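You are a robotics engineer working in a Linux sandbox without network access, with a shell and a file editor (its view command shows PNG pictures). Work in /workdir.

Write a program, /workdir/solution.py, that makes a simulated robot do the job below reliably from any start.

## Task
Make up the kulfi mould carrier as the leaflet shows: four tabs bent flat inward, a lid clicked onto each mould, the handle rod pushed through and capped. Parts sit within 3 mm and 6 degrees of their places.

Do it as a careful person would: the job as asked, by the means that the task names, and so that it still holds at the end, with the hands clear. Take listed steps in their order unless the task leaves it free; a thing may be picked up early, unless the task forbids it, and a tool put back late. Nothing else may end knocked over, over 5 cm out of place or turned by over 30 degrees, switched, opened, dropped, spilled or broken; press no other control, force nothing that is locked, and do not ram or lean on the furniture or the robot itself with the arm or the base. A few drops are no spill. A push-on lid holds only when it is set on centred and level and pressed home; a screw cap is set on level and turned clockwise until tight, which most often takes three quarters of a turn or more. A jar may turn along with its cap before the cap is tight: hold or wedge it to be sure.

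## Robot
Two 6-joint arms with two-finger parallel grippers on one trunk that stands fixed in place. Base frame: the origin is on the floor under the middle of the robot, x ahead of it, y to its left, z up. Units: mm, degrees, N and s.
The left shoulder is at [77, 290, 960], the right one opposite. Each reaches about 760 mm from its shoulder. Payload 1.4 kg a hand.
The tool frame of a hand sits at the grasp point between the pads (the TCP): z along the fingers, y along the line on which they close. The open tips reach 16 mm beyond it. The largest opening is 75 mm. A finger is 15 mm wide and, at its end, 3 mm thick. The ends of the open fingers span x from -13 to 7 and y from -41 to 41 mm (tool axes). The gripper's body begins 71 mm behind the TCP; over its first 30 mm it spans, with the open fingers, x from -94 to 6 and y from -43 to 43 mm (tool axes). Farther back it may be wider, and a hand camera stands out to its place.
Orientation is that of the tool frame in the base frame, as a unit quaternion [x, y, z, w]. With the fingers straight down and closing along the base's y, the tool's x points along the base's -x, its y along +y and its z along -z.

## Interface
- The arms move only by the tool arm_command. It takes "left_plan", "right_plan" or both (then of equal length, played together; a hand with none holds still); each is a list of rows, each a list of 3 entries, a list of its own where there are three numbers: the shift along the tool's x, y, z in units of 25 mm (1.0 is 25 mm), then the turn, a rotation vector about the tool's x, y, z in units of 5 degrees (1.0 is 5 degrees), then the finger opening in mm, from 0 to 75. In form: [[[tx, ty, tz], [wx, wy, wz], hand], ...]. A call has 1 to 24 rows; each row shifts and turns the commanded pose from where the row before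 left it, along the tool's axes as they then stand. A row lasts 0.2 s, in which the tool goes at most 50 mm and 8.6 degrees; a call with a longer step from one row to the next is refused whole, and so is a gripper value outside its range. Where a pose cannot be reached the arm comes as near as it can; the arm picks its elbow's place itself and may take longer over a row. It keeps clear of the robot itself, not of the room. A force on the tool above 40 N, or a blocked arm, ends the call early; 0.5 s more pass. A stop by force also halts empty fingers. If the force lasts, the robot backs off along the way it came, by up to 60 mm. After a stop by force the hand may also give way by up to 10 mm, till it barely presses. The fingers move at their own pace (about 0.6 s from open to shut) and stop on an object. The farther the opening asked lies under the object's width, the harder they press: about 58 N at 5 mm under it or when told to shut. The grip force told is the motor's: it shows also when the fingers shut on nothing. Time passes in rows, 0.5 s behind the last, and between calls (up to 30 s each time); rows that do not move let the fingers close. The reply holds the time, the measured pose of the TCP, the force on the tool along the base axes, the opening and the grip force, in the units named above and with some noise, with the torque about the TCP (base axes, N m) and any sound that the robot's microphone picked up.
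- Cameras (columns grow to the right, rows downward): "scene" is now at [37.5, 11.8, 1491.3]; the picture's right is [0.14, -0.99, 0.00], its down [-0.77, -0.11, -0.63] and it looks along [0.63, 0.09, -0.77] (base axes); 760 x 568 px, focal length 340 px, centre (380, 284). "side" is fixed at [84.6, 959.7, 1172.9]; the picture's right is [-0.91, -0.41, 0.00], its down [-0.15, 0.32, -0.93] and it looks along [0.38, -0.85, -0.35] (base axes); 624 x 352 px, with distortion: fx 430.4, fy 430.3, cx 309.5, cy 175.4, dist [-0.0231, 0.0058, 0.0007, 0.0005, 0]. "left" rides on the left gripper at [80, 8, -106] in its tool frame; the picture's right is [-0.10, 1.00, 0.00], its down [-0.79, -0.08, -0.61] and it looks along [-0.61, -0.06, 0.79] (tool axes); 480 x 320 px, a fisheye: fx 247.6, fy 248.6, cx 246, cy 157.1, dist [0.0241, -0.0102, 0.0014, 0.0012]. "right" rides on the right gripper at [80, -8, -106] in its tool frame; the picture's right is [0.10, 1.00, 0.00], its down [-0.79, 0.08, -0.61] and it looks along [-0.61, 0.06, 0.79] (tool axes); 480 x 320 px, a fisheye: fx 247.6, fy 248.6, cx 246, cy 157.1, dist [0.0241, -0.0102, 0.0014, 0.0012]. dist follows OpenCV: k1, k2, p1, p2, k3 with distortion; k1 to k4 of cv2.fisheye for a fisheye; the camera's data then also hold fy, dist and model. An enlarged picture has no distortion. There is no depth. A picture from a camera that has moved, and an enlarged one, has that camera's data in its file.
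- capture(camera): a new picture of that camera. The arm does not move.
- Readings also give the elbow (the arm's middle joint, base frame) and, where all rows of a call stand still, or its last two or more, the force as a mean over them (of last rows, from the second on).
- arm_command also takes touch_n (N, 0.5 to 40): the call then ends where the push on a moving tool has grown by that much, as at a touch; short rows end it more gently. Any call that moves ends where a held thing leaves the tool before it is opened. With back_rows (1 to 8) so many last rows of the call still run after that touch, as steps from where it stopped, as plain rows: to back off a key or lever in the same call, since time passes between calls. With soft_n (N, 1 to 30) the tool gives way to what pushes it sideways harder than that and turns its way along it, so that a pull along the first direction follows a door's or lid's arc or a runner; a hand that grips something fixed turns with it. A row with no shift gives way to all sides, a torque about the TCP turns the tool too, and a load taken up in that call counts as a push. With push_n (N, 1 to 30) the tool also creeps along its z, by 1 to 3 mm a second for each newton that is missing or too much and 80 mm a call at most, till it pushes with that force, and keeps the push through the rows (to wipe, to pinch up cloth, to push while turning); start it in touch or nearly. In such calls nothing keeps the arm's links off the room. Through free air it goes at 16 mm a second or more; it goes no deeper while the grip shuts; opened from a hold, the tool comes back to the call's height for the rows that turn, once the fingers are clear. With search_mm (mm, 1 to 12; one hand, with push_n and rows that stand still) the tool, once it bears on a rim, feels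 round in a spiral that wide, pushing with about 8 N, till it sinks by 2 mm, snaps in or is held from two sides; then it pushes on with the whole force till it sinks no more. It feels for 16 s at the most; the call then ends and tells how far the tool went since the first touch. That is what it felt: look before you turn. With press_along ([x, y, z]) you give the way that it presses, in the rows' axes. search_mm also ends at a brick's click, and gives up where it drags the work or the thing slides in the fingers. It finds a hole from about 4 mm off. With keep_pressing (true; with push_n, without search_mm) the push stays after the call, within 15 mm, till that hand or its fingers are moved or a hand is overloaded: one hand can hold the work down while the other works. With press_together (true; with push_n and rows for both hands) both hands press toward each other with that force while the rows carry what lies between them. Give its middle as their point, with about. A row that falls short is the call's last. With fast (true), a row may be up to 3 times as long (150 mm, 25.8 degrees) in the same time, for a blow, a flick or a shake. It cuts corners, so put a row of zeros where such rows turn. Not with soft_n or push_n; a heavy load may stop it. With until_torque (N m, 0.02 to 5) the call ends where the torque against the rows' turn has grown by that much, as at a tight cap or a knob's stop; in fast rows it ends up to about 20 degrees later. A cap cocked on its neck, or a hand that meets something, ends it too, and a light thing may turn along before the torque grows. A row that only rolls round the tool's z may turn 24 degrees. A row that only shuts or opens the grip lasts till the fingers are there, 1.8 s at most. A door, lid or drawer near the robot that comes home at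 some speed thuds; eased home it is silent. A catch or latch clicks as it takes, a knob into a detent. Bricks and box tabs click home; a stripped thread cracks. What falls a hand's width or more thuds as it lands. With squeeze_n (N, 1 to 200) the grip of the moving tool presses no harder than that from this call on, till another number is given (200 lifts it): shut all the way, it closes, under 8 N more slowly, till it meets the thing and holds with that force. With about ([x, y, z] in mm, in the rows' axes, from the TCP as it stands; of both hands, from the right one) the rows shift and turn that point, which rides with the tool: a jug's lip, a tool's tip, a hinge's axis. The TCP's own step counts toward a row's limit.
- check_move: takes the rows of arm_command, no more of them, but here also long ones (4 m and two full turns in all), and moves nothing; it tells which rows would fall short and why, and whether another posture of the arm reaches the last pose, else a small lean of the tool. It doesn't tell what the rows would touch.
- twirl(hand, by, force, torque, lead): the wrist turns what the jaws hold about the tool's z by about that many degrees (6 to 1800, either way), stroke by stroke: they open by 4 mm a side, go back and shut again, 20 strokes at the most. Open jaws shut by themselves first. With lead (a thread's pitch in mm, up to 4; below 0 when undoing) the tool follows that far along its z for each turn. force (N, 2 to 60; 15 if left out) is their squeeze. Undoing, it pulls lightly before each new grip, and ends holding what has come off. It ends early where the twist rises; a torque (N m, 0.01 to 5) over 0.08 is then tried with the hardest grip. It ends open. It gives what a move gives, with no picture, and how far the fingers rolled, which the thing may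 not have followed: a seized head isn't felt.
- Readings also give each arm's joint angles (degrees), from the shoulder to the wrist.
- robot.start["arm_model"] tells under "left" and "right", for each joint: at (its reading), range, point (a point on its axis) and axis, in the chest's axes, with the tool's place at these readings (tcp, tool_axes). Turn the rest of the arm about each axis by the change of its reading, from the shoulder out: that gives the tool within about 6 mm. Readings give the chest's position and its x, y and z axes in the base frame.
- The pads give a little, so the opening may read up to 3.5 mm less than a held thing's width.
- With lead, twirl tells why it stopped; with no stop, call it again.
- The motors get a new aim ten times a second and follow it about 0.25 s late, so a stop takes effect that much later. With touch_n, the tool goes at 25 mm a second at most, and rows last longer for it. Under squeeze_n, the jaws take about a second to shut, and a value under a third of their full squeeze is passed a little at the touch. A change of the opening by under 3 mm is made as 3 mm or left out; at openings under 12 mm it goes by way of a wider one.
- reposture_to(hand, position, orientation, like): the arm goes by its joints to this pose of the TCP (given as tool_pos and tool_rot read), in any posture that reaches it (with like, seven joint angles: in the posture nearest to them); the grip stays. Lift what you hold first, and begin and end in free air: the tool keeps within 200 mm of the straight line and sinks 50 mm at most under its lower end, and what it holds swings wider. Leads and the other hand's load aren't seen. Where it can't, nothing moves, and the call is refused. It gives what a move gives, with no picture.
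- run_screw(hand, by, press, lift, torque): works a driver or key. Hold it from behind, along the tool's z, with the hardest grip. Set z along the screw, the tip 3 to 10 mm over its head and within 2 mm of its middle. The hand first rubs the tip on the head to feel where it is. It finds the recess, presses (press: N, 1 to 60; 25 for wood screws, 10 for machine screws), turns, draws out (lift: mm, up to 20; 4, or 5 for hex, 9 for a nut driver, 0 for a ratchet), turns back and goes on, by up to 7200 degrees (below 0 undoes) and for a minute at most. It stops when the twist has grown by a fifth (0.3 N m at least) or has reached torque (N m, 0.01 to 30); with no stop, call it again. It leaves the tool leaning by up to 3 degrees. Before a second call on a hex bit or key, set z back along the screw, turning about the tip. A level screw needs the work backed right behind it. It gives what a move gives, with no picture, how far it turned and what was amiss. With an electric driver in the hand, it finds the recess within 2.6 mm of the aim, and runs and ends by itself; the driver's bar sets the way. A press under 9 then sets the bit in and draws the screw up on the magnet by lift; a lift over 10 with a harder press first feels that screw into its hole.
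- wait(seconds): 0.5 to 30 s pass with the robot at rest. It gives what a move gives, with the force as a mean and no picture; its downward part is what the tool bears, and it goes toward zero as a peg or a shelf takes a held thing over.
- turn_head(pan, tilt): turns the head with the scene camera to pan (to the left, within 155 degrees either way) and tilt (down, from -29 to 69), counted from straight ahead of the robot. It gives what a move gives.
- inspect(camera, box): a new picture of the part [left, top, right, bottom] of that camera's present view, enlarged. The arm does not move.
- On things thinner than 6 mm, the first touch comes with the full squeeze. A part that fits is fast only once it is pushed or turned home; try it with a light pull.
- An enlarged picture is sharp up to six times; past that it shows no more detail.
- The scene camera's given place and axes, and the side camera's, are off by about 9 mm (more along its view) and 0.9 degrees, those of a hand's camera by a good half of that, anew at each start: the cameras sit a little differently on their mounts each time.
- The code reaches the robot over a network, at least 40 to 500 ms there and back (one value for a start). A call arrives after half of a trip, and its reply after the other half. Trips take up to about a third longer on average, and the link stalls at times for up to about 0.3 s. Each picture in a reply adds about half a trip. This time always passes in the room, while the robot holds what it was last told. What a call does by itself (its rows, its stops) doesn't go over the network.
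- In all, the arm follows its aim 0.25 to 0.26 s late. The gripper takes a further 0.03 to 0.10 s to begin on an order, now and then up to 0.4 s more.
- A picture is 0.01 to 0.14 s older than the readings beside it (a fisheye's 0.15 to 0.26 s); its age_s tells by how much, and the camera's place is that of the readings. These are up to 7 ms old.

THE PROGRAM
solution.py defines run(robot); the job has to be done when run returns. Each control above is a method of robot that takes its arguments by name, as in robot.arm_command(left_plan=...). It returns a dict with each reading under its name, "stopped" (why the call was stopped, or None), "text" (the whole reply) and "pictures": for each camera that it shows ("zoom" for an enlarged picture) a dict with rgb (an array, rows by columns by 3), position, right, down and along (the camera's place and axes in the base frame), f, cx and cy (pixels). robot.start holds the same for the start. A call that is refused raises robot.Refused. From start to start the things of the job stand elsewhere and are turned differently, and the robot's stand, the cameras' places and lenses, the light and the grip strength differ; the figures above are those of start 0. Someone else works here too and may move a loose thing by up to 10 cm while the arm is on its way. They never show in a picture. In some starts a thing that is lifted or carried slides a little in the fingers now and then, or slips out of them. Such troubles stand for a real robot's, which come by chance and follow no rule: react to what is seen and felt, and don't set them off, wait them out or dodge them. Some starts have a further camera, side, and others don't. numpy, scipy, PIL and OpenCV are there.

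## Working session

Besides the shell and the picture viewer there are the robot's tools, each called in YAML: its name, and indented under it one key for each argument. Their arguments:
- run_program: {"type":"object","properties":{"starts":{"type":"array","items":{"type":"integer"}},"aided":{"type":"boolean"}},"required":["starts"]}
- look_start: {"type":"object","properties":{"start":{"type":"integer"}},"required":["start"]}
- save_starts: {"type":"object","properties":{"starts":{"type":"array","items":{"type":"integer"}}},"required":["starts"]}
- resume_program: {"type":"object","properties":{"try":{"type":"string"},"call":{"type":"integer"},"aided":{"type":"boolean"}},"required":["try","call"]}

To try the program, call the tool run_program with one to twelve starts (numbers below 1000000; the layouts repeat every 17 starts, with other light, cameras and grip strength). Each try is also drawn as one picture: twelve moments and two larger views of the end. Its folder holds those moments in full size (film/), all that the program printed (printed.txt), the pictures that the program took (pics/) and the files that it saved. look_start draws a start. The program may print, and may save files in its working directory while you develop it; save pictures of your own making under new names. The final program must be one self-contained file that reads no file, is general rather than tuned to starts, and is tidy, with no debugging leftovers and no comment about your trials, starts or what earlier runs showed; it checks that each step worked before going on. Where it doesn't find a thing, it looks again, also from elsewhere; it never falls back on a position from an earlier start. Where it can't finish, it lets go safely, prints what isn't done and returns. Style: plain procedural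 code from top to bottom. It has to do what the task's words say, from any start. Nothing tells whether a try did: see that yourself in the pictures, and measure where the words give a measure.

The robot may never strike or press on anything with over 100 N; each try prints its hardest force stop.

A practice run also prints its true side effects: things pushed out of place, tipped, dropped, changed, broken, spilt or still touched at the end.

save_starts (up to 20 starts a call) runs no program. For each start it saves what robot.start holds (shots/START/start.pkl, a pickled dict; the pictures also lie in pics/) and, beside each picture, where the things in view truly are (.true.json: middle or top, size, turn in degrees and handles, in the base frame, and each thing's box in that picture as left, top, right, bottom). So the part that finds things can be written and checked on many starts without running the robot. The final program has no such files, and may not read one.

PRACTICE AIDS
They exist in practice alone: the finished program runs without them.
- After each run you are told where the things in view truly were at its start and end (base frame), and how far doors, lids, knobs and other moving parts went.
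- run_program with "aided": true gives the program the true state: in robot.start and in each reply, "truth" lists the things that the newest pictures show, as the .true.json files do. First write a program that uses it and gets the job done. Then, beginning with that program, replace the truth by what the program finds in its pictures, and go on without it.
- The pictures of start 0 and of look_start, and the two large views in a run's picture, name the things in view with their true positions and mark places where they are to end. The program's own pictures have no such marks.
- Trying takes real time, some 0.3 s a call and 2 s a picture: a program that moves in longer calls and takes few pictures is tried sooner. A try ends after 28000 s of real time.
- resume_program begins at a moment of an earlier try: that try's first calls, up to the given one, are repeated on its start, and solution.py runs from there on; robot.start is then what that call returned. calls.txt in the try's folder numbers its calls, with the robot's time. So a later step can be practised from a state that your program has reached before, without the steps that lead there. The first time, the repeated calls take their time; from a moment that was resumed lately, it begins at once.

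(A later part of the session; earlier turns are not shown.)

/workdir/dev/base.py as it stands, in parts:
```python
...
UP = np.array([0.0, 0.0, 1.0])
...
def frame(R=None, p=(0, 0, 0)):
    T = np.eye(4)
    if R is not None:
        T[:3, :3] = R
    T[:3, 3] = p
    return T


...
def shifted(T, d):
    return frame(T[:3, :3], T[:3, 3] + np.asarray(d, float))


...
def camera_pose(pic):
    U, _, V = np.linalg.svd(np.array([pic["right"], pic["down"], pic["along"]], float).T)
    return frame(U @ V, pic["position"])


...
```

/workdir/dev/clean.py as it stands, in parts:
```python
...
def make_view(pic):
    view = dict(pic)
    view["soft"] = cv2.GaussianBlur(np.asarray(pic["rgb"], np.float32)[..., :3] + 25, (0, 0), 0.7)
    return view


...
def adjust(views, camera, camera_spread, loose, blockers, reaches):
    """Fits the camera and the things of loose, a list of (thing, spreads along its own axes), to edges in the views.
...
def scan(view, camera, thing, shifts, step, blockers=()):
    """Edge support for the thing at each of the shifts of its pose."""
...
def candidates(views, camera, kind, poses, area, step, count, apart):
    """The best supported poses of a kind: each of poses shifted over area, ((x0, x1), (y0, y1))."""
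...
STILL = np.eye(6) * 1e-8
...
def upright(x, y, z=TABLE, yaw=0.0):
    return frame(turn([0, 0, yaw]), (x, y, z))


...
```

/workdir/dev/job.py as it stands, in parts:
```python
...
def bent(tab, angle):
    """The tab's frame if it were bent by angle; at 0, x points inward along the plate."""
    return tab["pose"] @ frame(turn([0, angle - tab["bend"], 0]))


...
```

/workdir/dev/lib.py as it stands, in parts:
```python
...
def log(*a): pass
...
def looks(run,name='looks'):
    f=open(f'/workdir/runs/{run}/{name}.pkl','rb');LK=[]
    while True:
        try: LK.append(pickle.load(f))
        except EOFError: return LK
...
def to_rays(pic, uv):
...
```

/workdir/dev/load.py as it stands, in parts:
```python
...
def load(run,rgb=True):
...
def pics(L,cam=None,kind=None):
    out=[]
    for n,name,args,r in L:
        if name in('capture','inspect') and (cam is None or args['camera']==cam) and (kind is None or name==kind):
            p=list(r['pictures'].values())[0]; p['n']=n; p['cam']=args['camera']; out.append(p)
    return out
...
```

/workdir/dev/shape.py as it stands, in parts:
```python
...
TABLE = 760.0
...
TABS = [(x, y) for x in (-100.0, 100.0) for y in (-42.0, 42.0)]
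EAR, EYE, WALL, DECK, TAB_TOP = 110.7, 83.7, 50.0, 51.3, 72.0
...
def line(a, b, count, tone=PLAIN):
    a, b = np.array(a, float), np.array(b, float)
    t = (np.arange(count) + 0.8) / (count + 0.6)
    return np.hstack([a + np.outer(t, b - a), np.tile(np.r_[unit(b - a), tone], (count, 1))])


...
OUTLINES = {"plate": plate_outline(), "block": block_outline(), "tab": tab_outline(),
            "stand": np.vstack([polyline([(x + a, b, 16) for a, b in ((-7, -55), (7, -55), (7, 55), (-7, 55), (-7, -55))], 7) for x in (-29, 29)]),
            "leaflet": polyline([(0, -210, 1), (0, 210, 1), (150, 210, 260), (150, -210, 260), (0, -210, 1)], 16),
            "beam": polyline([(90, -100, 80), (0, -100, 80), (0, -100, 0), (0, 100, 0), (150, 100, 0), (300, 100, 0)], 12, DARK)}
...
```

View /workdir/dev/a.png

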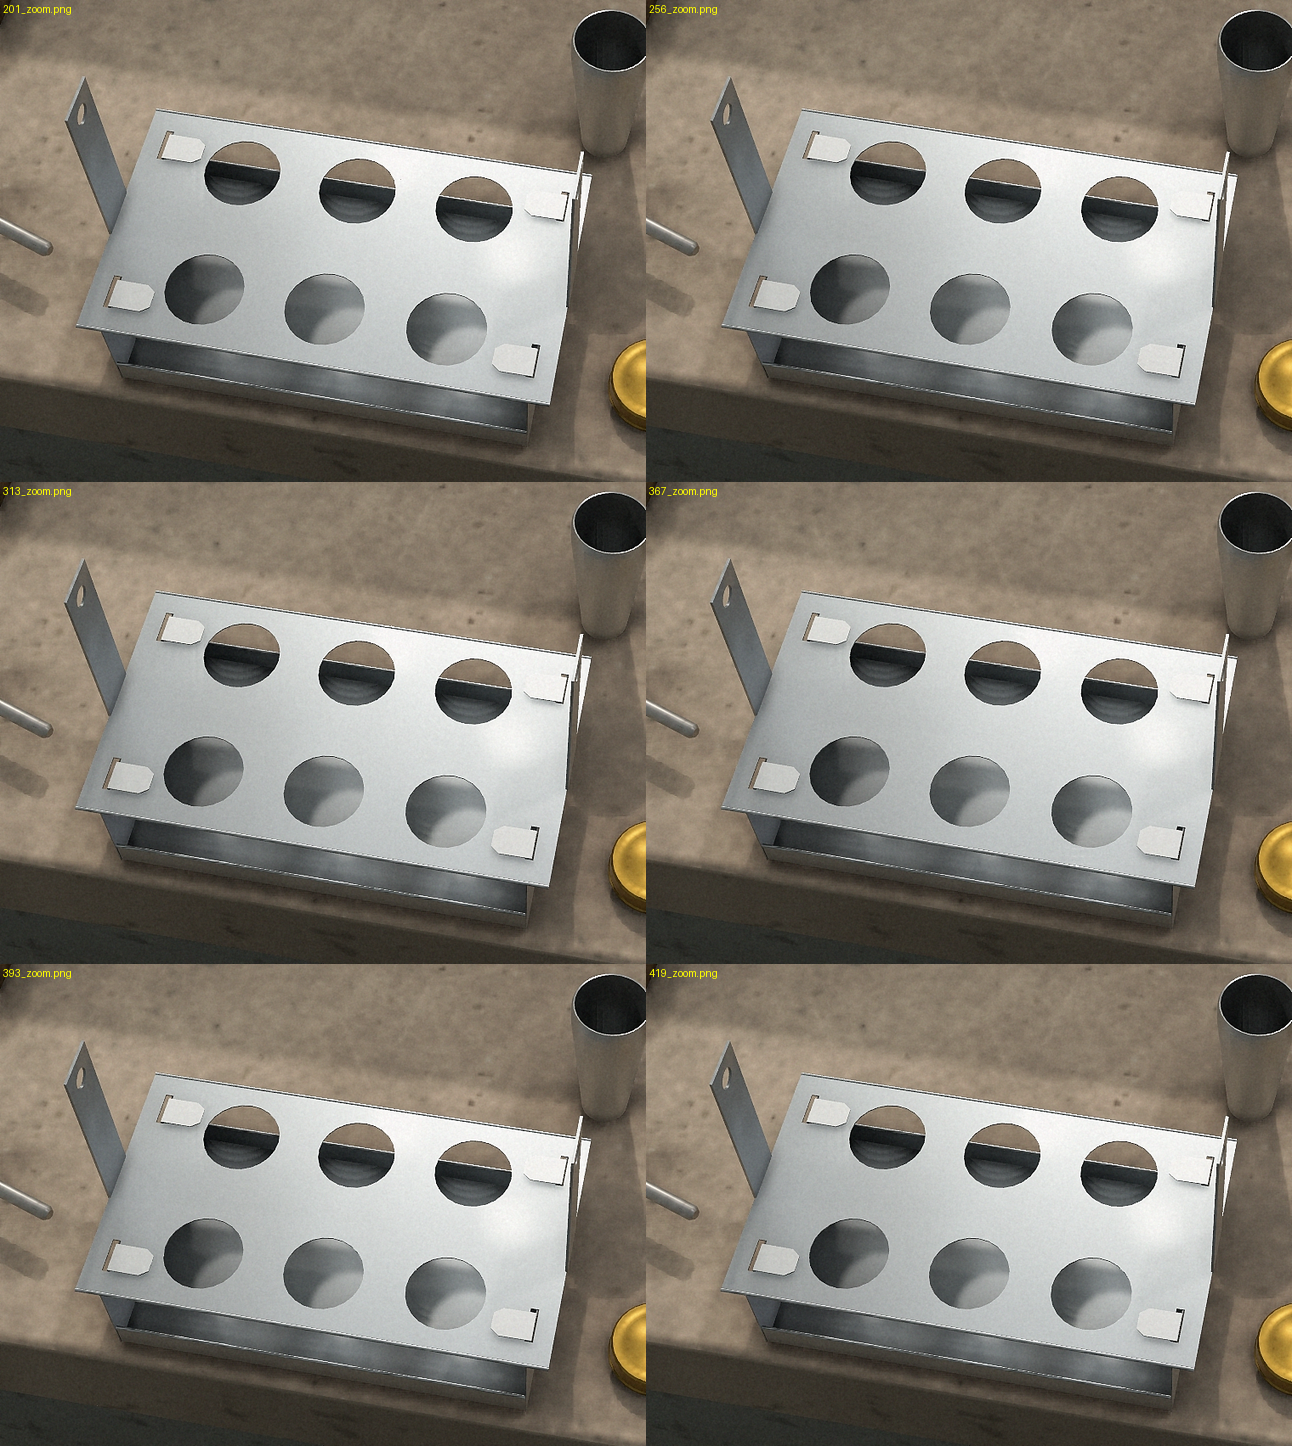

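```bash
cd /workdir/dev; grep -n "^def " see.py base.py | tr '\n' ' ' | head -c 3500; echo; sed -n '/^def scan(/,/^def [a-z_]*(/p' see.py; sed -n 160,216p job.py; cat lib.py; grep -n '"tab"' shape.py see.py survey.py
```

```text
see.py:9:def make_view(pic): see.py:15:def in_picture(view, uv, border=3): see.py:20:def sample(image, uv): see.py:25:def hidden(P, eye, blocker, grow): see.py:40:def visible_outline(thing, eye, blockers): see.py:49:def project(view, camera, M, middle): see.py:63:def middle_of(thing): see.py:68:def find_edges(view, uv, n, tone, reach): see.py:87:def adjust(views, camera, camera_spread, loose, blockers, reaches): see.py:128:def edge_field(view, tone, blur): see.py:145:def scan(view, camera, thing, shifts, step, blockers=()): see.py:167:def slide(view, camera, thing, spans, blockers): see.py:174:def candidates(views, camera, kind, poses, area, step, count, apart): base.py:11:def unit(v): base.py:16:def turn(v): base.py:20:def turn_vector(R): base.py:24:def frame(R=None, p=(0, 0, 0)): base.py:32:def inv(T): base.py:36:def apply(T, P): base.py:40:def moved(T, x): base.py:45:def difference(A, B): base.py:49:def shifted(T, d): base.py:53:def blend(A, B, t): base.py:57:def swung(T, point, v): base.py:62:def gap(A, B): base.py:66:def hand_axes(azimuth, tilt, roll=0.0): base.py:74:def link_frames(side, q): base.py:86:def joints_for(side, T): base.py:106:def read_pose(r, side): base.py:110:def camera_pose(pic): base.py:115:def to_pixels(pic, C): 
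def scan(view, camera, thing, shifts, step, blockers=()):
    """Edge support for the thing at each of the shifts of its pose."""
    probe = dict(thing, pose=shifted(thing["pose"], shifts.mean(0)))
    M = visible_outline(probe, camera[:3, 3], [probe, *blockers])
    if len(M) < 4:
        return np.zeros(len(shifts))
    M = M[::max(1, len(M) // 70)]
    n = project(view, camera, M, middle_of(probe))[1]
    R = camera[:3, :3]
    C = ((shifts - shifts.mean(0)) @ R)[:, None].astype(np.float32) + apply(inv(camera), M[:, :3]).astype(np.float32)
    uv = to_pixels(view, C)
    blur = max(0.8, 0.55 * step * view["f"] / np.linalg.norm(probe["pose"][:3, 3] - camera[:3, 3]))
    total = 0
    for tone in np.unique(M[:, 6:], axis=0):
        some = (M[:, 6:] == tone).all(1)
        a, b = n[some].T
        want = np.c_[a, b] if tone.any() else np.c_[a * a - b * b, 2 * a * b]
        support = (sample(edge_field(view, tone, blur), uv[:, some]) * want.astype(np.float32)).sum(2)
        total = total + (support * in_picture(view, uv[:, some])).sum(1)
    return total / len(M)


def slide(view, camera, thing, spans, blockers):


def attach(w, thing, seat):
    """Makes a thing part of the carrier, at seat in the plate's frame."""
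    thing["seat"] = seat
    drop(w, thing)
    w["things"].append(thing)
    follow_plate(w)


def follow_plate(w):
    for thing in w["things"]:
        if "seat" in thing:
            thing["pose"] = one(w, "plate")["pose"] @ thing["seat"]


def look_at_carrier(w, arm):
    plate = one(w, "plate")
    view = look(w, arm, [(plate, ON_TABLE)])
    follow_plate(w)
    if plate["match"] < 0.5 and plate["seen"] > 20:
        raise Trouble("the carrier is not where it was")
    return view


def find_carrier(w):
    """Finds the carrier from the head, near its place or else farther off. Returns the picture."""
    plate = one(w, "plate")
    last = plate["pose"]
    view = head_look(w, [(plate, ON_TABLE)], 14)
    if plate["match"] < 0.6:
        wide = head_zoom(w, cloud(apply(last, SKINS["plate"][:, :3]), 110))
        poses = [upright(0, 0, last[2, 3], heading(last) + a) for a in range(-32, 33, 4)]
        tried = []
        for guess in candidates([wide], w["head"], "plate", poses, around(last, 120), 3, 6, 10):
            plate["pose"] = guess["pose"]
            follow_plate(w)
            adjust([wide], w["head"], STILL, [(plate, ON_TABLE)], w["things"] + in_the_way(w), (6, 4, 3, 2, 1.5))
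            tried.append((plate["match"] * min(plate["seen"], 100), plate["pose"]))
        plate["pose"] = max(tried, key=lambda t: t[0])[1]
        follow_plate(w)
        view = head_look(w, [(plate, ON_TABLE)])
    plate["pose"] = plate["pose"] if plate["match"] > 0.5 else last
    follow_plate(w)
    if plate["match"] <= 0.5:
        raise Trouble("the carrier is not to be seen")
    return view


def join_plate(w):
    pan, plate = one(w, "pan"), one(w, "plate")
    plate["pose"] = upright(*seen_at_height(w["head"], plate["pose"][:3, 3], TABLE + DECK), heading(plate["pose"]))
    pan["outline"], pan["solids"] = pan_outline(), SOLIDS["pan"][:4]
    attach(w, pan, frame(None, (0, 0, -DECK)))
    for x, y in TABS:
        attach(w, {"kind": "tab", "bend": 0, "fast": False, "rounds": 0}, upright(x, y, -1, 0 if x < 0 else 180))

import sys; sys.path.insert(0,'/workdir/dev')
import os,time
from load import *
for _m in ('base','shape','see','survey','arm','plan','steps','job','main'):
    _f=f'/workdir/dev/{_m}.py'
    if os.path.exists(_f): exec(compile(open(_f).read(),_f,'exec'))
def draw(view,camera,things,blockers=None,up=1,col=(255,0,255)):
    img=cv2.resize(view['rgb'],None,fx=up,fy=up,interpolation=cv2.INTER_CUBIC)
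    for t in things:
        M=visible_outline(t,camera[:3,3],things if blockers is None else blockers)
        if not len(M): continue
        uv,n,g,ok=project(view,camera,M,None)
        for u,v in (uv[ok]+0.5)*up-0.5:
            img[int(round(v)),int(round(u))]=col
    return img
RUNS={k:f'005_start{k}' for k in (1,2,3,4,5,6,9,10,13,14,15,16)}
def truth(L):
    N={'carrier pan':'pan','hole plate':'plate','kulfi mould':'mould','handle rod':'rod','mould lid':'lid','rod cap':'cap'}
    best=max((x[3]['truth'] for x in L if x[3].get('truth')),key=len)
    return [dict(t,kind=N[t['name']]) for t in best if t['name'] in N]
def bestq(r,s):
    from scipy.optimize import least_squares
    P=read_pose(r,s);q0=read_joints(r,s)
    def f(q):
        d=difference(link_frames(s,q)[-1],P)
        return np.r_[d[:3]/0.06,d[3:]/0.06,(q-q0)/0.05]
    return least_squares(f,q0).x
def jac(s,q):
    T=link_frames(s,q)[-1]
    return np.array([difference(link_frames(s,q+0.01*e)[-1],T)/0.01 for e in np.eye(6)]).T
def log(*a): pass
def fake_world(things=()):
    st=pickle.load(open('/workdir/shots/0/start.pkl','rb'))
    class R: start=st
    w=new_world(R);w['things']=list(things)
    for side,arm in w['arms'].items():
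        s=SIDES[side];arm['q']=joints_for(side,frame(hand_axes(60*s,12),(200,540*s,1010)))
    w['head']=frame(None,(37,11,1491))
    return w
def fake_carrier(x,y,yaw=90):
    w=fake_world([{'kind':'pan','pose':upright(x,y,TABLE,yaw)},{'kind':'plate','pose':upright(x,y,TABLE+DECK,yaw)}])
    join_plate(w);return w
def looks(run,name='looks'):
    f=open(f'/workdir/runs/{run}/{name}.pkl','rb');LK=[]
    while True:
        try: LK.append(pickle.load(f))
        except EOFError: return LK
def scatter(series,xl,yl,size=(420,300),title=''):
    im=np.full((size[1],size[0],3),255,np.uint8)
    f=lambda x,y:(int((x-xl[0])/(xl[1]-xl[0])*size[0]),int((yl[1]-y)/(yl[1]-yl[0])*size[1]))
    st=10**np.floor(np.log10(yl[1]-yl[0]))/2
    for y in np.arange(np.ceil(yl[0]/st)*st,yl[1],st):
        cv2.line(im,f(xl[0],y),f(xl[1],y),(200,200,200) if abs(y)>1e-9 else (0,0,0));cv2.putText(im,'%g'%round(y,3),f(xl[0],y),0,0.35,(0,0,0))
    cv2.line(im,f(0,yl[0]),f(0,yl[1]),(0,0,0));cv2.rectangle(im,(0,0),(size[0]-1,size[1]-1),(0,0,0));cv2.putText(im,title,(60,14),0,0.5,(0,0,0))
    for X,Y,c,r in series:
        for x,y in zip(X,Y): cv2.circle(im,f(x,y),r,c,-1)
    return im
def topview(things,title='',s=0.6):
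    im=np.full((int(540*s),int(1250*s),3),255,np.uint8)
    px=lambda x,y:(int((760-y)*s),int((810-x)*s))
    for x in (300,400,500,600,700): cv2.line(im,px(x,760),px(x,-490),(225,225,225));cv2.putText(im,str(x),px(x,760),0,0.35,(0,0,0))
    for y in range(-400,701,100): cv2.line(im,px(280,y),px(810,y),(225,225,225) if y else (160,160,160))
    for t in things:
        for p in t.get('solids') or SOLIDS[t['kind']]:
            P=np.array([px(*c[:2]) for c in apply(t['pose'],p['corners'])])
            col={'mould':(90,90,90),'lid':(230,170,0),'cap':(255,0,0),'rod':(255,0,0),'plate':(0,0,255),'pan':(0,0,0)}.get(t['kind'],(150,110,60))
            H=cv2.convexHull(P)
            cv2.fillPoly(im,[H],col) if t['kind'] in('mould','lid','cap') else cv2.polylines(im,[H],True,col)
    cv2.putText(im,str(title),(30,16),0,0.6,(0,0,0),1);cv2.rectangle(im,(0,0),(im.shape[1]-1,im.shape[0]-1),(0,0,0));return im

def read_joints(r, side):
    return np.delete(np.array(r[side + "_joint angles"], float), 2)


def to_rays(pic, uv):
    uv = np.asarray(uv, float)
    x, y = (uv[..., 0] - pic["cx"]) / pic["f"], (uv[..., 1] - pic["cy"]) / pic.get("fy", pic["f"])
    if pic.get("model") != "fisheye":
        return unit(np.stack([x, y, np.ones_like(x)], -1))
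    d = np.maximum(np.hypot(x, y), 1e-9)
    th, k = d.copy(), pic["dist"]
    for _ in range(6):
        t2 = th * th
        th = d / (1 + t2 * (k[0] + t2 * (k[1] + t2 * (k[2] + t2 * k[3]))))
    return np.stack([np.sin(th) * x / d, np.sin(th) * y / d, np.cos(th)], -1)
shape.py:93:OUTLINES = {"plate": plate_outline(), "block": block_outline(), "tab": tab_outline(),
shape.py:142:          "tab": [box((-0.5, 0.5), (-7, 7), (0, 22))],
```

```bash
cd /workdir; grep -h "tab seen" runs/03[679]_*/notes.txt | awk '{$1="";print}' | head -5; grep -c "tab seen" runs/03[679]_*/notes.txt | tr '\n' ' '; cat runs/040_start210/pics/201_zoom.json; for s in 200 201 202 203 204 205 206 207 208 209 211; do echo -n "$s: "; ls runs/040_start$s/pics | grep zoom.png | tr '\n' ' ' | sed 's/_zoom.png//g' | cut -c1-100; echo; done
```

```text
 tab seen [ 0.11 -0. 0.12 0.24 0.36 0.6 0.68]
 tab seen [0.12 0.29 0.72 0.64 0.22 0.1 0.05]
 tab seen [0.01 0.07 0.16 0.23 0.33 0.4 0.45]
 tab seen [0.01 0.04 0.09 0.15 0.24 0.32 0.36]
 tab seen [0.14 0.01 0.03 0.12 0.24 0.43 0.55]
runs/036_start100/notes.txt:5 runs/036_start101/notes.txt:5 runs/036_start81/notes.txt:5 runs/036_start85/notes.txt:5 runs/036_start87/notes.txt:4 runs/036_start89/notes.txt:5 runs/036_start91/notes.txt:7 runs/036_start94/notes.txt:4 runs/036_start95/notes.txt:4 runs/036_start96/notes.txt:4 runs/036_start97/notes.txt:4 runs/036_start98/notes.txt:4 runs/037_start102/notes.txt:4 runs/037_start106/notes.txt:4 runs/037_start107/notes.txt:4 runs/037_start108/notes.txt:4 runs/037_start109/notes.txt:4 runs/037_start110/notes.txt:4 runs/037_start114/notes.txt:4 runs/037_start115/notes.txt:4 runs/037_start116/notes.txt:4 runs/037_start117/notes.txt:4 runs/037_start132/notes.txt:4 runs/037_start149/notes.txt:4 runs/039_start120/notes.txt:4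 runs/039_start121/notes.txt:4 runs/039_start122/notes.txt:4 runs/039_start125/notes.txt:4 runs/039_start126/notes.txt:4 runs/039_start128/notes.txt:4 runs/039_start129/notes.txt:4 runs/039_start130/notes.txt:4 runs/039_start131/notes.txt:4 runs/039_start135/notes.txt:4 runs/039_start166/notes.txt:4 runs/039_start183/notes.txt:4 {"position": [32.2, 13.9, 1485.2], "right": [0.1747, -0.9846, 0.0], "down": [-0.8061, -0.143, -0.5742], "along": [0.5654, 0.1003, -0.8187], "f": 1947.9, "cx": 589.9, "cy": 143.2, "age_s": 0.015}200: 006 007 008 012 022 134 139 153 264 265 266 267 268 418 555 556 557 558 584 604 607 611 612 615 616 

201: 006 007 008 012 022 098 102 114 211 212 213 214 215 365 501 514 517 520 521 524 525 530 531 532 535 

202: 006 007 008 012 023 132 136 153 248 249 250 251 252 407 543 562 565 569 570 573 574 579 580 581 584 

203: 006 007 008 012 022 040 041 042 084 085 086 116 121 137 253 254 255 256 257 415 550 567 570 572 573 

204: 006 007 008 012 022 122 127 139 244 245 246 247 248 393 549 561 564 567 568 572 574 575 578 583 585 

205: 006 007 008 012 022 122 126 140 243 244 245 246 247 394 560 575 578 581 582 584 585 590 591 592 595 

206: 006 007 008 012 022 078 083 095 199 200 202 203 204 358 416 417 418 419 518 535 538 541 542 544 545 

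207: 006 007 008 012 022 102 107 119 221 223 224 225 226 371 514 538 541 544 545 548 549 555 556 557 560 

208: 006 007 008 012 022 063 064 065 124 128 139 265 266 267 268 269 422 572 587 590 593 594 598 599 602 

209: 006 007 008 012 022 140 145 154 246 247 248 249 250 397 548 561 564 567 568 571 572 577 578 579 582 

211: 006 007 008 012 022 085 090 103 211 212 213 214 215 359 439 440 441 442 509 521 524 527 528 531 532 
```

```bash
cd /workdir/dev; sed -n 1,14p see.py; sed -n 38,62p see.py; sed -n 85,143p see.py; sed -n '/^def tab_outline/,/^def [a-z_]*(/p' shape.py; sed -n 5,45p shape.py; sed -n '/^def head_zoom/,/^def head_tiles/p;/^def head_look/,/^def park_both/p' steps.py; grep -h "tab seen" ../runs/03[679]_*/notes.txt | awk '{$1="";print}' | tr -d '[]' | awk '{m=0;for(i=3;i<=NF;i++) if($i>m){m=$i;k=i}; print m, 30+10*(k-3)}' | sort -n | head -30 | tr '\n' ';'
```

```text
# ---------------------------------------------------------------- fitting outlines to pictures

MIDDLES = {"lid": (0, 0, 6), "cap": (0, 0, 8), "rod": (0, 0, -8), "mould": (0, 0, MOULD_HEIGHT), "beam": (60, 0, 40),
           "bottle": (0, 0, 90)}


def make_view(pic):
    view = dict(pic)
    view["soft"] = cv2.GaussianBlur(np.asarray(pic["rgb"], np.float32)[..., :3] + 25, (0, 0), 0.7)
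    return view




def visible_outline(thing, eye, blockers):
    M = carried(thing["pose"], outline(thing, eye))
    keep = np.ones(len(M), bool)
    for b in blockers:
        if b is not thing or b["kind"] in ("plate", "pan"):
            keep &= ~hidden(M[:, :3], eye, b, b.get("blur", 1.0) if b is not thing else -0.3)
    return M[keep]


def project(view, camera, M, middle):
    """Pixels of edge samples, their outward normals and the pixels' motion along these for a shift of the samples."""
    C = apply(inv(camera), M[:, :3])
    uv = to_pixels(view, C)
    slope = np.stack([to_pixels(view, C + 0.1 * axis) - uv for axis in camera[:3, :3]], -1) / 0.1
    along = unit(np.einsum("nij,nj->ni", slope, M[:, 3:6]))
    n = np.c_[along[:, 1], -along[:, 0]]
    if middle is not None:
        n *= np.where(((uv - to_pixels(view, apply(inv(camera), middle))) * n).sum(1) < 0, -1, 1)[:, None]
    elif len(n):
        n *= -1
    return uv, n, np.einsum("ni,nij->nj", n, slope), in_picture(view, uv) & (C[:, 2] > 15)




def adjust(views, camera, camera_spread, loose, blockers, reaches):
    """Fits the camera and the things of loose, a list of (thing, spreads along its own axes), to edges in the views.

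    Moves the things, notes how well each matches, and returns the camera with the information gained on it."""
    size = 6 + 6 * len(loose)
    prior = np.diag(np.r_[np.zeros(6), np.ravel([1 / np.square(s) for _, s in loose])])
    prior[:6, :6] = np.linalg.inv(camera_spread)
    first, starts, x = camera, [t["pose"] for t, _ in loose], np.zeros(size)
    for reach in reaches:
        blocks = []
        for k, (thing, _) in enumerate(loose):
            M = visible_outline(thing, camera[:3, 3], blockers)
            good, seen, R = 0, 0, starts[k][:3, :3]
            for view in views:
                uv, n, g, ok = project(view, camera, M, middle_of(thing))
                if ok.sum() < 4:
                    continue
                P, g = M[ok, :3], g[ok]
                scale = view["f"] / np.linalg.norm(P - camera[:3, 3], axis=1)
                span = np.clip(reach * scale, 1.8, 25)
                off, weight = find_edges(view, uv[ok], n[ok], M[ok, 6:], span)
                J = np.hstack([-g, -np.radians(np.cross(P - camera[:3, 3], g)), g @ R,
                               np.radians(np.cross(P - thing["pose"][:3, 3], g)) @ R])
                blocks.append((np.r_[0:6, 6 + 6 * k:12 + 6 * k], J, off, weight, span / 3.5))
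                good, seen = good + ((weight > 0.35) & (abs(off) < np.maximum(0.9, 0.7 * scale))).sum(), seen + ok.sum()
            thing["match"], thing["seen"] = good / max(seen, 1), seen
        step, H = np.zeros(size), prior
        for sweep in range(4):
            H, b = prior.copy(), -prior @ x
            for columns, J, off, weight, soft in blocks:
                w = weight / (1 + ((J @ step[columns] - off) / soft / (1 if sweep else 2.5)) ** 2) / np.maximum(soft, 0.8) ** 2
                H[np.ix_(columns, columns)] += J.T @ (w[:, None] * J)
                b[columns] += J.T @ (w * off)
            step = np.linalg.solve(H, b)
        x += step
        camera = moved(first, x[:6])
        for k, (thing, _) in enumerate(loose):
            thing["pose"] = starts[k] @ moved(np.eye(4), x[6 + 6 * k:12 + 6 * k])
    return camera, np.linalg.inv(np.linalg.inv(H)[:6, :6]) - prior[:6, :6]


def edge_field(view, tone, blur):
    """Edge directions as two planes: plain gradients for a colour, doubled angles for edges of any kind."""
    key = (tuple(tone), round(blur, 1))
    if key not in view:
        image = cv2.GaussianBlur(np.log(view["soft"]), (0, 0), 0.8)
        gx, gy = cv2.Sobel(image, -1, 1, 0) / 8, cv2.Sobel(image, -1, 0, 1) / 8
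        if tone.any():
            field = -np.dstack([gx @ tone, gy @ tone])
            field /= np.linalg.norm(field, axis=2, keepdims=True) + 0.06
        else:
            gx, gy = [3 * g - 2 * g.mean(2, keepdims=True) for g in (gx, gy)]
            field = np.dstack([(gx * gx - gy * gy).mean(2), 2 * (gx * gy).mean(2)])
            field /= np.linalg.norm(field, axis=2, keepdims=True) + 0.001
        view[key] = cv2.GaussianBlur(field.astype(np.float32), (0, 0), blur)
    return view[key]

def tab_outline():
    M = [line((0, -3, 22), (0, 3, 22), 2)]
    for e in (-1, 1):
        M += [line((0, 7 * e, 3), (0, 7 * e, 18), 4), line((0, 7 * e, 18), (0, 3 * e, 22), 1)]
    return np.vstack(M)


def block_outline():
TABLE = 760.0
HOLES = [(x, y) for x in (-58.0, 0.0, 58.0) for y in (-33.0, 33.0)]
TABS = [(x, y) for x in (-100.0, 100.0) for y in (-42.0, 42.0)]
EAR, EYE, WALL, DECK, TAB_TOP = 110.7, 83.7, 50.0, 51.3, 72.0
MOULD_HEIGHT, LID_HEIGHT, SHAFT = 87.0, 12.0, 238.0
PLAIN, GOLD, RED, DARK = np.array([[0, 0, 0], [0.4, 0.4, -0.8], [0.8, -0.6, -0.2], [-0.33, -0.33, -0.33]])
PROFILES = {"lid": [(22.8, 0), (22.1, 10.5), (20.5, 12)], "cap": [(9.8, 0), (9.8, 14.3), (8.2, 16)],
            "mould": [(12, 0), (19.8, 75), (19, 87)], "head": [(8.2, -16), (9.8, -14.3), (9.8, 0)],
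            "shaft": [(4, 0), (4, 236.4), (2.5, 238)], "bottle": [(46, 3), (43, 100), (10, 198)]}


def line(a, b, count, tone=PLAIN):
    a, b = np.array(a, float), np.array(b, float)
    t = (np.arange(count) + 0.8) / (count + 0.6)
    return np.hstack([a + np.outer(t, b - a), np.tile(np.r_[unit(b - a), tone], (count, 1))])


def ring(centre, radius, count, tone=PLAIN, u=(1, 0, 0), v=(0, 1, 0)):
    a = np.arange(count) * 2 * np.pi / count
    out, along = np.outer(np.cos(a), u) + np.outer(np.sin(a), v), np.outer(-np.sin(a), u) + np.outer(np.cos(a), v)
    return np.hstack([np.array(centre) + radius * out, along, np.tile(tone, (count, 1))])


def silhouette(profile, eye, count, tone):
    """Outline of a convex turned part as seen from eye."""
    P = np.array(profile, float)
    normals = np.vstack([[0, -1], unit(np.diff(P, axis=0)[:, ::-1] * [1, -1]), [0, 1]])
    parts = []
    for (r, z), below, above in zip(P, normals, normals[1:]):
        M = ring((0, 0, z), r, count, tone)
        view = np.c_[M[:, :2] @ eye[:2] / r - r, np.full(count, eye[2] - z)]
        parts.append(M[(view @ below) * (view @ above) < 0])
    for a, b, n in zip(P, P[1:], normals[1:]):
        c = (a[0] - n[1] * (eye[2] - a[1]) / n[0]) / max(np.hypot(eye[0], eye[1]), 1e-6)
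        if abs(c) < 1 and b[1] - a[1] > 5:
            for angle in np.arctan2(eye[1], eye[0]) + np.arccos(c) * np.array([-1, 1]):
                w = np.array([np.cos(angle), np.sin(angle)])
                parts.append(line([*a[0] * w, a[1]], [*b[0] * w, b[1]], int(2 + (b[1] - a[1]) / 7), tone))
    return np.vstack(parts)


def head_zoom(w, points):
    return make_view(w["robot"].inspect(camera="scene", box=pixel_box(w["wide"], w["head"], points, 45))["pictures"]["zoom"])


def head_tiles(w):
def head_look(w, focus, far=0):
    """Fits the things of focus, (thing, spreads), to an enlarged picture from the head; they may have slid by far."""
    blockers = w["things"] + in_the_way(w)
    points = np.vstack([apply(t["pose"], SKINS[t["kind"]][:, :3]) for t, _ in focus])
    view = head_zoom(w, cloud(points, 14 + far))
    for thing, _ in focus if far else ():
        slide(view, w["head"], thing, far * np.eye(3)[:2], [b for b in blockers if b is not thing])
    adjust([view], w["head"], STILL, focus, blockers, (6, 4, 3, 2, 1.5, 1, 1))
    return view


def park_both(w):
0.14 90;0.14 90;0.17 90;0.19 90;0.2 90;0.2 90;0.2 90;0.2 90;0.23 90;0.24 90;0.25 90;0.25 90;0.27 90;0.29 90;0.29 90;0.3 90;0.3 90;0.3 90;0.3 90;0.3 90;0.33 90;0.33 90;0.33 90;0.33 90;0.34 90;0.34 90;0.34 90;0.34 90;0.34 90;0.34 90;
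```

```bash
cd /workdir/dev; cat load.py | head -30; ls ../runs/039_start122 ../runs/036_start91 | tr '\n' ' '; grep -n "tab seen" -B0 ../runs/036_start91/notes.txt ../runs/039_start122/notes.txt ../runs/036_start100/notes.txt | cut -c1-110; grep -n "def candidates" -A32 see.py; grep -n "^def find_large" -A25 survey.py; grep -n "ON_TABLE\b" *.py | head -2; grep -n "^STILL" *.py
```

```text
import pickle,glob,os,numpy as np
from PIL import Image
np.set_printoptions(precision=2,suppress=True,linewidth=170)
def load(run,rgb=True):
    if not os.path.isdir(run): run='/workdir/runs/'+run
    L=[]
    with open(run+'/log.pkl','rb') as f:
        while True:
            try: L.append(pickle.load(f))
            except EOFError: break
    files=sorted(glob.glob(run+'/pics/*.png'),key=lambda f:int(os.path.basename(f).split('_')[0]))
    start=[f for f in files if os.path.basename(f).startswith('000_')]
    files=[f for f in files if f not in start]
    k=0
    for n,name,args,r in L:
        for c,p in r.get('pictures',{}).items():
            if name=='start':
                f=run+f'/pics/000_{c}.png'
                if not os.path.exists(f): continue
            else:
                if k>=len(files): continue
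                f=files[k];k+=1
            p['file']=f
            if rgb: p['rgb']=np.array(Image.open(f).convert('RGB'))
    return L
def pics(L,cam=None,kind=None):
    out=[]
    for n,name,args,r in L:
        if name in('capture','inspect') and (cam is None or args['camera']==cam) and (kind is None or name==kind):
            p=list(r['pictures'].values())[0]; p['n']=n; p['cam']=args['camera']; out.append(p)
../runs/036_start91: calls.txt ck_fitplate_240.20_404.7_193.3.pkl ck_getready_87.70_199.7_197.1.pkl ck_placepan_180.20_403.8_193.4.pkl ck_presslids_1208.50_201.1_194.5.pkl ck_pushrod_1297.60_387.2_325.5.pkl ck_setmoulds_899.70_198.8_194.6.pkl ck_surveyagain_544.30_201.7_193.4.pkl ck_surveyagain_653.00_200.2_193.8.pkl film film.png heads.pkl log.pkl looks.pkl notes.txt pics printed.txt sights.pkl solution.py  ../runs/039_start122: calls.txt ck_fitplate_198.10_396.2_198.7.pkl ck_getready_68.30_197.2_200.5.pkl ck_placepan_161.70_399.6_198.7.pkl ck_presslids_886.10_367.3_199.9.pkl ck_pushrod_957.90_401.1_296.5.pkl ck_setmoulds_608.40_194.3_199.4.pkl ck_surveyagain_387.50_195.3_199.1.pkl film film.png heads.pkl log.pkl looks.pkl notes.txt pics printed.txt sights.pkl solution.py ../runs/036_start91/notes.txt:63:[190] tab seen [ 0.04 -0.01  0.    0.01  0.07  0.13  0.38]
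../runs/036_start91/notes.txt:64:[190] tab seen [ 0.03  0.    0.   -0.    0.04  0.1   0.35]
../runs/036_start91/notes.txt:65:[190] tab seen [-0.    0.    0.    0.01  0.03  0.05  0.2 ]
../runs/036_start91/notes.txt:66:[190] tab seen [0.05 0.3  0.6  0.58 0.33 0.23 0.16]
--
../runs/036_start91/notes.txt:72:[200] tab seen [0.06 0.31 0.63 0.59 0.33 0.23 0.15]
--
../runs/036_start91/notes.txt:78:[210] tab seen [0.05 0.28 0.61 0.61 0.33 0.24 0.17]
--
../runs/036_start91/notes.txt:84:[221] tab seen [0.07 0.32 0.65 0.6  0.33 0.23 0.15]
--
../runs/039_start122/notes.txt:64:[202] tab seen [0.04 0.   0.   0.01 0.05 0.05 0.2 ]
../runs/039_start122/notes.txt:65:[202] tab seen [ 0.04  0.    0.   -0.    0.03  0.06  0.2 ]
../runs/039_start122/notes.txt:66:[202] tab seen [-0.    0.01  0.    0.01  0.03  0.04  0.19]
../runs/039_start122/notes.txt:67:[202] tab seen [-0.    0.    0.    0.    0.01  0.02  0.14]
--
../runs/036_start100/notes.txt:74:[215] tab seen [ 0.11 -0.    0.12  0.24  0.36  0.6   0.68]
../runs/036_start100/notes.txt:75:[215] tab seen [0.12 0.29 0.72 0.64 0.22 0.1  0.05]
../runs/036_start100/notes.txt:76:[215] tab seen [0.01 0.07 0.16 0.23 0.33 0.4  0.45]
../runs/036_start100/notes.txt:77:[215] tab seen [0.01 0.04 0.09 0.15 0.24 0.32 0.36]
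--
../runs/036_start100/notes.txt:83:[224] tab seen [0.14 0.01 0.03 0.12 0.24 0.43 0.55]
174:def candidates(views, camera, kind, poses, area, step, count, apart):
175-    """The best supported poses of a kind: each of poses shifted over area, ((x0, x1), (y0, y1))."""
176-    grid = np.array([(x, y, 0) for x in np.arange(*area[0], step) for y in np.arange(*area[1], step)], float)
177-    found = []
178-    for view in views:
179-        inside = grid[in_picture(view, to_pixels(view, apply(inv(camera), grid + poses[0][:3, 3])), 0)]
180-        for shifts in np.array_split(inside, len(inside) // 8000 + 1) if len(inside) else []:
181-            for pose in poses:
182-                score = scan(view, camera, {"kind": kind, "pose": pose}, shifts, step)
183-                for _ in range(count if len(poses) < 4 else 1):
184-                    k = score.argmax()
185-                    found.append((score[k], shifted(pose, shifts[k])))
186-                    score[np.linalg.norm(shifts - shifts[k], axis=1) < apart] = -1
187-    best = []
188-    for score, pose in sorted(found, key=lambda f: -f[0]):
189-        if len(best) < count and all(gap(pose, b["pose"])[0] > apart or gap(pose, b["pose"])[1] > 5 for b in best):
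190-            best.append({"kind": kind, "pose": pose, "support": score})
191-    return best
49:def find_large(views, camera, kind, area, blockers, loose_height=False):
50-    yaws = range(-20, 21, 4) if kind in ("leaflet", "beam") else range(0, 180, 5)
51-    lies = ((0, 17), (6, 13), (-6, 13)) if kind == "plate" else ((0, 0),)
52-    poses = [frame(turn([0, 0, yaw]) @ turn([0, tilt, 0]), (0, 0, TABLE + z)) for yaw in yaws for tilt, z in lies]
53-    guesses = candidates(views, camera, kind, poses, area, 8 if kind in ("leaflet", "beam") else 5, 4, 15)
54-    spread = np.maximum(SPREADS.get(kind, STANDING), [0, 0, 12, 1, 1, 0] if loose_height else 0)
55-    thing = best_fit(views, camera, guesses, spread, blockers)
56-    return thing if thing["match"] > 0.5 else None
57-
58-
59-def find_round(views, camera, kind, area, blockers):
60-    found, (count, match, seen) = [], (30, 0.8, 19) if kind == "mould" else (14, 0.4, 9)
61-    for thing in candidates(views, camera, kind, [upright(0, 0)], area, 2.5, count, 16):
62-        if has_its_colour(views, camera, thing, blockers):
63-            adjust(views, camera, STILL, [(thing, STANDING)], blockers, [4, 3, 2, 1.5, 1.5])
64-            if thing["match"] > match and thing["seen"] > seen and has_its_colour(views, camera, thing, blockers):
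65-                found.append(thing)
66-    kept = []
67-    for thing in sorted(found, key=lambda t: -t["match"]):
68-        if all(np.linalg.norm((thing["pose"] - k["pose"])[:2, 3]) > 20 for k in kept):
69-            kept.append(thing)
70-    return kept
71-
72-
73-def find_rod(views, camera, area, blockers):
74-    guesses = []
clean.py:1680:ON_TABLE = [3, 3, 0.2, 0.05, 0.05, 1.5]
clean.py:1699:    view = look(w, arm, [(plate, ON_TABLE)])
clean.py:500:STILL = np.eye(6) * 1e-8
survey.py:6:STILL = np.eye(6) * 1e-8
```

```bash
cd /workdir/dev; grep -n "heads" -B6 -A10 devrun.py | head -60; grep -n "def new_world" -A14 steps.py; grep -n 'w\["head"\]' steps.py | head
```

```text
79-    for arm in w["arms"].values():
80-        if arm["load"]:
81-            carried_thing(arm)
82-    before = [f["pose"] for f, _ in focus]
83-    out = _head_look(w, focus, *a, **k)
84-    log("head", *["| %s %.2f/%d %s" % (f["kind"], f["match"], f["seen"], difference(f["pose"], b)) for (f, _), b in zip(focus, before)])
85:    with open("heads.pkl", "ab") as f:
86-        _pickle.dump((_W["w"]["robot"].n, w["head"], [dict(t) for t in w["things"]], [dict(t) for t, _ in focus]), f)
87-    return out
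88-
89-
90-_note_reading = note_reading
91-
92-
93-def note_reading(w, reply):
94-    _note_reading(w, reply)
95-    for side, arm in w["arms"].items():
169:def new_world(robot):
170-    return {"robot": robot, "things": [], "heard": "", "blind": 0, "arms": {side: new_arm(side, robot.start) for side in SIDES}}
171-
172-
173-# ---------------------------------------------------------------- taking and setting down
174-
175-# For each kind: its width in the fingers, the opening to come with, the opening to let go with, the height to hover at.
176-HANDLING = {"lid": (45, 60, 52, 45), "mould": (40, 56, 48, 45), "cap": (20, 36, 30, 45), "rod": (20, 34, 30, 50),
177-            "plate": (1.5, 22, 16, 55), "pan": (1.5, 22, 16, 55)}
178-
179-
180-WEIGHTS = {"pan": 2.5, "plate": 1.5}
181-POOR = -15.0
182-
183-
41:    return make_view(w["robot"].inspect(camera="scene", box=pixel_box(w["wide"], w["head"], points, 45))["pictures"]["zoom"])
86:        slide(view, w["head"], thing, far * np.eye(3)[:2], [b for b in blockers if b is not thing])
87:    adjust([view], w["head"], STILL, focus, blockers, (6, 4, 3, 2, 1.5, 1, 1))
122:        mouth = seen_at_height(w["head"], middle_of(mould), TABLE + 6 + MOULD_HEIGHT)
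128:            head, tip = seen_at_height(w["head"], ends[0], TABLE + 10), seen_at_height(w["head"], ends[1], TABLE + 4)
136:    w["head"] = camera_pose(w["wide"])
139:    things = [t for t in (find_large(views, w["head"], kind, area, [], True) for kind, area in areas.items()) if t]
140:    w["head"] = level_camera(views, w["head"], things)
142:        things += [t for t in [find_large([w["wide"]], w["head"], kind, area, things)] if t]
143:    bottles = candidates([w["wide"]], w["head"], "bottle", [upright(0, 0)], ((330, 700), (500, 950)), 6, 1, 30)
```

```bash
cd /workdir/dev; cat > t75.py <<'E'
from lib import *
import re,json
D=[]
for run in sorted(glob.glob('/workdir/runs/03[3679]_start*')):
    ns={}
    for l in open(run+'/notes.txt'):
        m=re.match(r'\[(\d+)\] tab seen (.*)',l)
        if m: ns.setdefault(int(m[1]),[]).append(m[2])
    if not ns or not os.path.exists(run+'/heads.pkl'): continue
    H={h[0]:h for h in looks(os.path.basename(run),'heads')}
    L=load(run,False)
    P={p['n']:p for p in pics(L,'scene','inspect')}
    for n in ns:
        if n in H and n in P:
            p=dict(P[n]);things=H[n][2]
            plate=[t for t in things if t['kind']=='plate'][0]
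            D.append((os.path.basename(run),n,p,H[n][1],plate['pose']))
first={200:264,201:211,202:248,203:253,204:244,205:243,206:199,207:221,208:265,209:246,211:211,210:201}
for s,k in list(first.items())+[(210,256),(210,313),(210,419)]:
    f='/workdir/runs/040_start%d/pics/%03d_zoom'%(s,k)
    p=json.load(open(f+'.json'));p['file']=f+'.png';p['rgb']=np.array(Image.open(f+'.png').convert('RGB'))
    v=make_view(p);cam=camera_pose(p)
    ray=cam[:3,:3]@to_rays(p,[p['rgb'].shape[1]/2,p['rgb'].shape[0]/2]);c=cam[:3,3]+ray*(TABLE+DECK+15-cam[2,3])/ray[2]
    poses=[upright(0,0,TABLE+DECK+z,a) for a in range(82,99,2) for z in (-14,-7,0,7,14)]
    best=None
    for g in candidates([v],cam,'plate',poses,((c[0]-50,c[0]+50),(c[1]-50,c[1]+50)),3,4,10):
        adjust([v],cam,STILL,[(g,[5,5,15,1,1,3])],[g],(6,4,3,2,1.5,1,1))
        if best is None or g['match']*g['seen']>best['match']*best['seen']: best=g
    print(s,k,'%.2f'%best['match'],best['seen'],best['pose'][:3,3])
    del p['rgb'];D.append(('040_start%d'%s,k,p,cam,best['pose']))
pickle.dump(D,open('tabs.pkl','wb'));print(len(D))
E
python t75.py
```

```text
200 264 0.94 288 [403.66  87.23 811.09]
201 211 0.95 288 [451.05 142.76 831.95]
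202 248 0.95 286 [400.71 115.07 806.25]
203 253 0.95 287 [387.54  99.36 809.27]
204 244 0.94 286 [417.5  111.11 813.68]
205 243 0.92 311 [401.23 157.18 819.64]
206 199 0.93 288 [409.94 133.29 825.02]
207 221 0.95 288 [396.34 145.72 808.91]
208 265 0.95 312 [386.41  63.41 819.04]
209 246 0.94 288 [402.02 145.22 811.77]
211 211 0.95 288 [399.7  130.06 802.15]
210 201 0.93 311 [415.98 159.57 805.33]
210 256 0.93 311 [415.96 159.78 805.23]
210 313 0.93 311 [415.84 159.88 805.35]
210 419 0.93 311 [415.65 160.06 805.47]
79
```

```bash
cd /workdir/dev; cat > t76.py <<'E'
from lib import *
D=pickle.load(open('tabs.pkl','rb'))
def field(view,floor,blur):
    image = cv2.GaussianBlur(np.log(view["soft"]), (0, 0), 0.8)
    gx, gy = cv2.Sobel(image, -1, 1, 0) / 8, cv2.Sobel(image, -1, 0, 1) / 8
    gx, gy = [3 * g - 2 * g.mean(2, keepdims=True) for g in (gx, gy)]
    f = np.dstack([(gx * gx - gy * gy).mean(2), 2 * (gx * gy).mean(2)])
    f /= np.linalg.norm(f, axis=2, keepdims=True) + floor
    return cv2.GaussianBlur(f.astype(np.float32), (0, 0), blur)
import sys
FL=float(sys.argv[1]);DEN=int(sys.argv[2])
if DEN>1:
    M = [line((0, -3, 22), (0, 3, 22), 2*DEN)]
    for e in (-1, 1):
        M += [line((0, 7 * e, 3), (0, 7 * e, 18), 4*DEN), line((0, 7 * e, 18), (0, 3 * e, 22), DEN)]
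    OUTLINES['tab']=np.vstack(M)
def edge_field(view,tone,blur):
    key=round(blur,1)
    if key not in view: view[key]=field(view,FL,blur)
    return view[key]
rows=[]
for run,n,p,cam,P in D:
    p=dict(p);p['rgb']=np.array(Image.open(p['file']).convert('RGB'));v=make_view(p)
    for x,y in TABS:
        tab={'kind':'tab','bend':0,'pose':P@upright(x,y,-1,0 if x<0 else 180)}
        nudges = np.array([(x, y, z) for x in (-1, 0, 1) for y in (-1, 0, 1) for z in (-1, 0, 1)], float)
        poses = {a: shifted(bent(tab, a) @ frame(None, (0, 0, -1.5)), 4.5 * np.sin(np.radians(a)) * UP) for a in range(30, 91, 10)}
        s=np.array([scan(v, cam, {"kind": "tab", "pose": Q}, nudges, 0.8).max() for Q in poses.values()])
        # the same outline on bare plate, as a measure of chance
        bare=scan(v,cam,{"kind":"tab","pose":shifted(poses[90],-np.sign(y)*P[:3,1]*42*0+P[:3,1]*(-y)+P[:3,0]*(-np.sign(x)*8))},nudges,0.8).max()
        rows.append((run,n,x,y,s,bare))
flat=[r for r in rows if r[4].argmax()==6]
print(len(flat),'flat; weakest:')
for r in sorted(flat,key=lambda r:r[4][6])[:8]: print(r[0],r[1],r[2],r[3],r[4])
print('chance', np.sort([r[5] for r in rows])[[len(rows)//2,-10,-3,-1]])
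print('others')
for r in rows:
    if r[4].argmax()!=6: print(r[0],r[1],r[2],r[3],r[4])
E
python t76.py 0.001 1; python t76.py 0.0001 2
```

```text
299 flat; weakest:
040_start210 419 -100.0 42.0 [0.   0.   0.01 0.01 0.01 0.01 0.08]
040_start210 201 -100.0 42.0 [0.01 0.   0.   0.01 0.01 0.01 0.08]
040_start210 256 -100.0 42.0 [0.01 0.01 0.01 0.01 0.02 0.02 0.08]
040_start210 313 -100.0 42.0 [0.01 0.   0.   0.01 0.01 0.01 0.08]
040_start210 419 -100.0 -42.0 [0.01 0.01 0.   0.   0.01 0.02 0.09]
040_start210 201 -100.0 -42.0 [0.01 0.   0.   0.   0.01 0.02 0.12]
040_start210 256 -100.0 -42.0 [0.01 0.   0.   0.   0.01 0.02 0.13]
040_start210 313 -100.0 -42.0 [0.01 0.   0.   0.   0.01 0.03 0.13]
chance [0.   0.01 0.01 0.01]
others
033_start51 224 -100.0 42.0 [ 0.44  0.63  0.18 -0.02 -0.1  -0.08 -0.06]
033_start53 165 -100.0 42.0 [0.12 0.29 0.7  0.59 0.19 0.09 0.03]
033_start55 208 100.0 -42.0 [ 0.34  0.77  0.43  0.12 -0.   -0.01 -0.07]
033_start56 274 100.0 42.0 [0.12 0.48 0.62 0.5  0.32 0.21 0.14]
033_start57 175 -100.0 42.0 [0.17 0.23 0.6  0.48 0.17 0.1  0.04]
033_start57 185 -100.0 42.0 [0.17 0.24 0.62 0.53 0.2  0.1  0.04]
033_start58 172 -100.0 42.0 [0.16 0.29 0.71 0.61 0.19 0.1  0.06]
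033_start65 192 -100.0 42.0 [ 0.36  0.68  0.23  0.07 -0.03 -0.06 -0.06]
036_start100 215 -100.0 42.0 [0.12 0.29 0.72 0.64 0.22 0.1  0.05]
036_start101 193 -100.0 42.0 [ 0.31  0.76  0.37  0.14  0.02 -0.04 -0.07]
036_start81 265 -100.0 42.0 [ 0.36  0.76  0.32  0.05 -0.   -0.06 -0.05]
036_start85 299 -100.0 42.0 [ 0.34  0.76  0.29  0.08 -0.01 -0.07 -0.07]
036_start89 206 100.0 -42.0 [ 0.34  0.74  0.36  0.09  0.   -0.03 -0.06]
036_start91 190 100.0 42.0 [0.05 0.3  0.6  0.58 0.33 0.23 0.16]
036_start91 200 100.0 42.0 [0.06 0.31 0.63 0.59 0.33 0.23 0.15]
036_start91 210 100.0 42.0 [0.05 0.28 0.61 0.61 0.33 0.24 0.17]
036_start91 221 100.0 42.0 [0.07 0.32 0.65 0.6  0.33 0.23 0.15]
297 flat; weakest:
040_start210 313 -100.0 42.0 [0.01 0.01 0.01 0.01 0.01 0.02 0.07]
040_start210 419 -100.0 42.0 [0.01 0.01 0.01 0.01 0.01 0.02 0.07]
040_start210 201 -100.0 42.0 [0.01 0.01 0.01 0.01 0.02 0.02 0.07]
040_start210 256 -100.0 42.0 [0.01 0.01 0.01 0.01 0.01 0.02 0.08]
040_start210 419 -100.0 -42.0 [0.02 0.01 0.01 0.   0.01 0.03 0.09]
040_start210 201 -100.0 -42.0 [0.01 0.01 0.   0.01 0.01 0.03 0.11]
040_start210 313 -100.0 -42.0 [0.02 0.01 0.   0.   0.01 0.03 0.12]
040_start210 256 -100.0 -42.0 [0.02 0.   0.01 0.01 0.01 0.03 0.12]
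chance [0.   0.01 0.01 0.01]
others
033_start51 224 -100.0 -42.0 [-0.    0.03  0.09  0.18  0.39  0.59  0.57]
033_start51 224 -100.0 42.0 [ 0.41  0.6   0.16 -0.01 -0.08 -0.11 -0.09]
033_start51 234 -100.0 -42.0 [-0.01  0.01  0.08  0.18  0.39  0.58  0.56]
033_start53 165 -100.0 42.0 [0.12 0.29 0.67 0.56 0.16 0.05 0.01]
033_start55 208 100.0 -42.0 [ 0.34  0.75  0.4   0.12 -0.02 -0.06 -0.08]
033_start56 274 100.0 42.0 [0.1  0.45 0.56 0.46 0.3  0.2  0.13]
033_start57 175 -100.0 42.0 [0.16 0.23 0.56 0.46 0.15 0.05 0.03]
033_start57 185 -100.0 42.0 [0.16 0.23 0.59 0.51 0.17 0.07 0.04]
033_start58 172 -100.0 42.0 [0.16 0.29 0.68 0.57 0.16 0.05 0.03]
033_start65 192 -100.0 42.0 [ 0.35  0.64  0.22  0.07 -0.03 -0.08 -0.09]
036_start100 215 -100.0 42.0 [0.1  0.28 0.69 0.6  0.2  0.06 0.02]
036_start101 193 -100.0 42.0 [ 0.31  0.71  0.34  0.1  -0.01 -0.05 -0.08]
036_start81 265 -100.0 42.0 [ 0.35  0.73  0.28  0.04 -0.04 -0.07 -0.07]
036_start85 299 -100.0 42.0 [ 0.33  0.73  0.26  0.06 -0.04 -0.07 -0.08]
036_start89 206 100.0 -42.0 [ 0.34  0.71  0.33  0.08 -0.04 -0.07 -0.08]
036_start91 190 100.0 42.0 [0.04 0.29 0.58 0.54 0.32 0.22 0.14]
036_start91 200 100.0 42.0 [0.05 0.3  0.6  0.54 0.32 0.21 0.13]
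036_start91 210 100.0 42.0 [0.04 0.28 0.58 0.56 0.33 0.22 0.14]
036_start91 221 100.0 42.0 [0.06 0.31 0.63 0.55 0.32 0.21 0.13]
```

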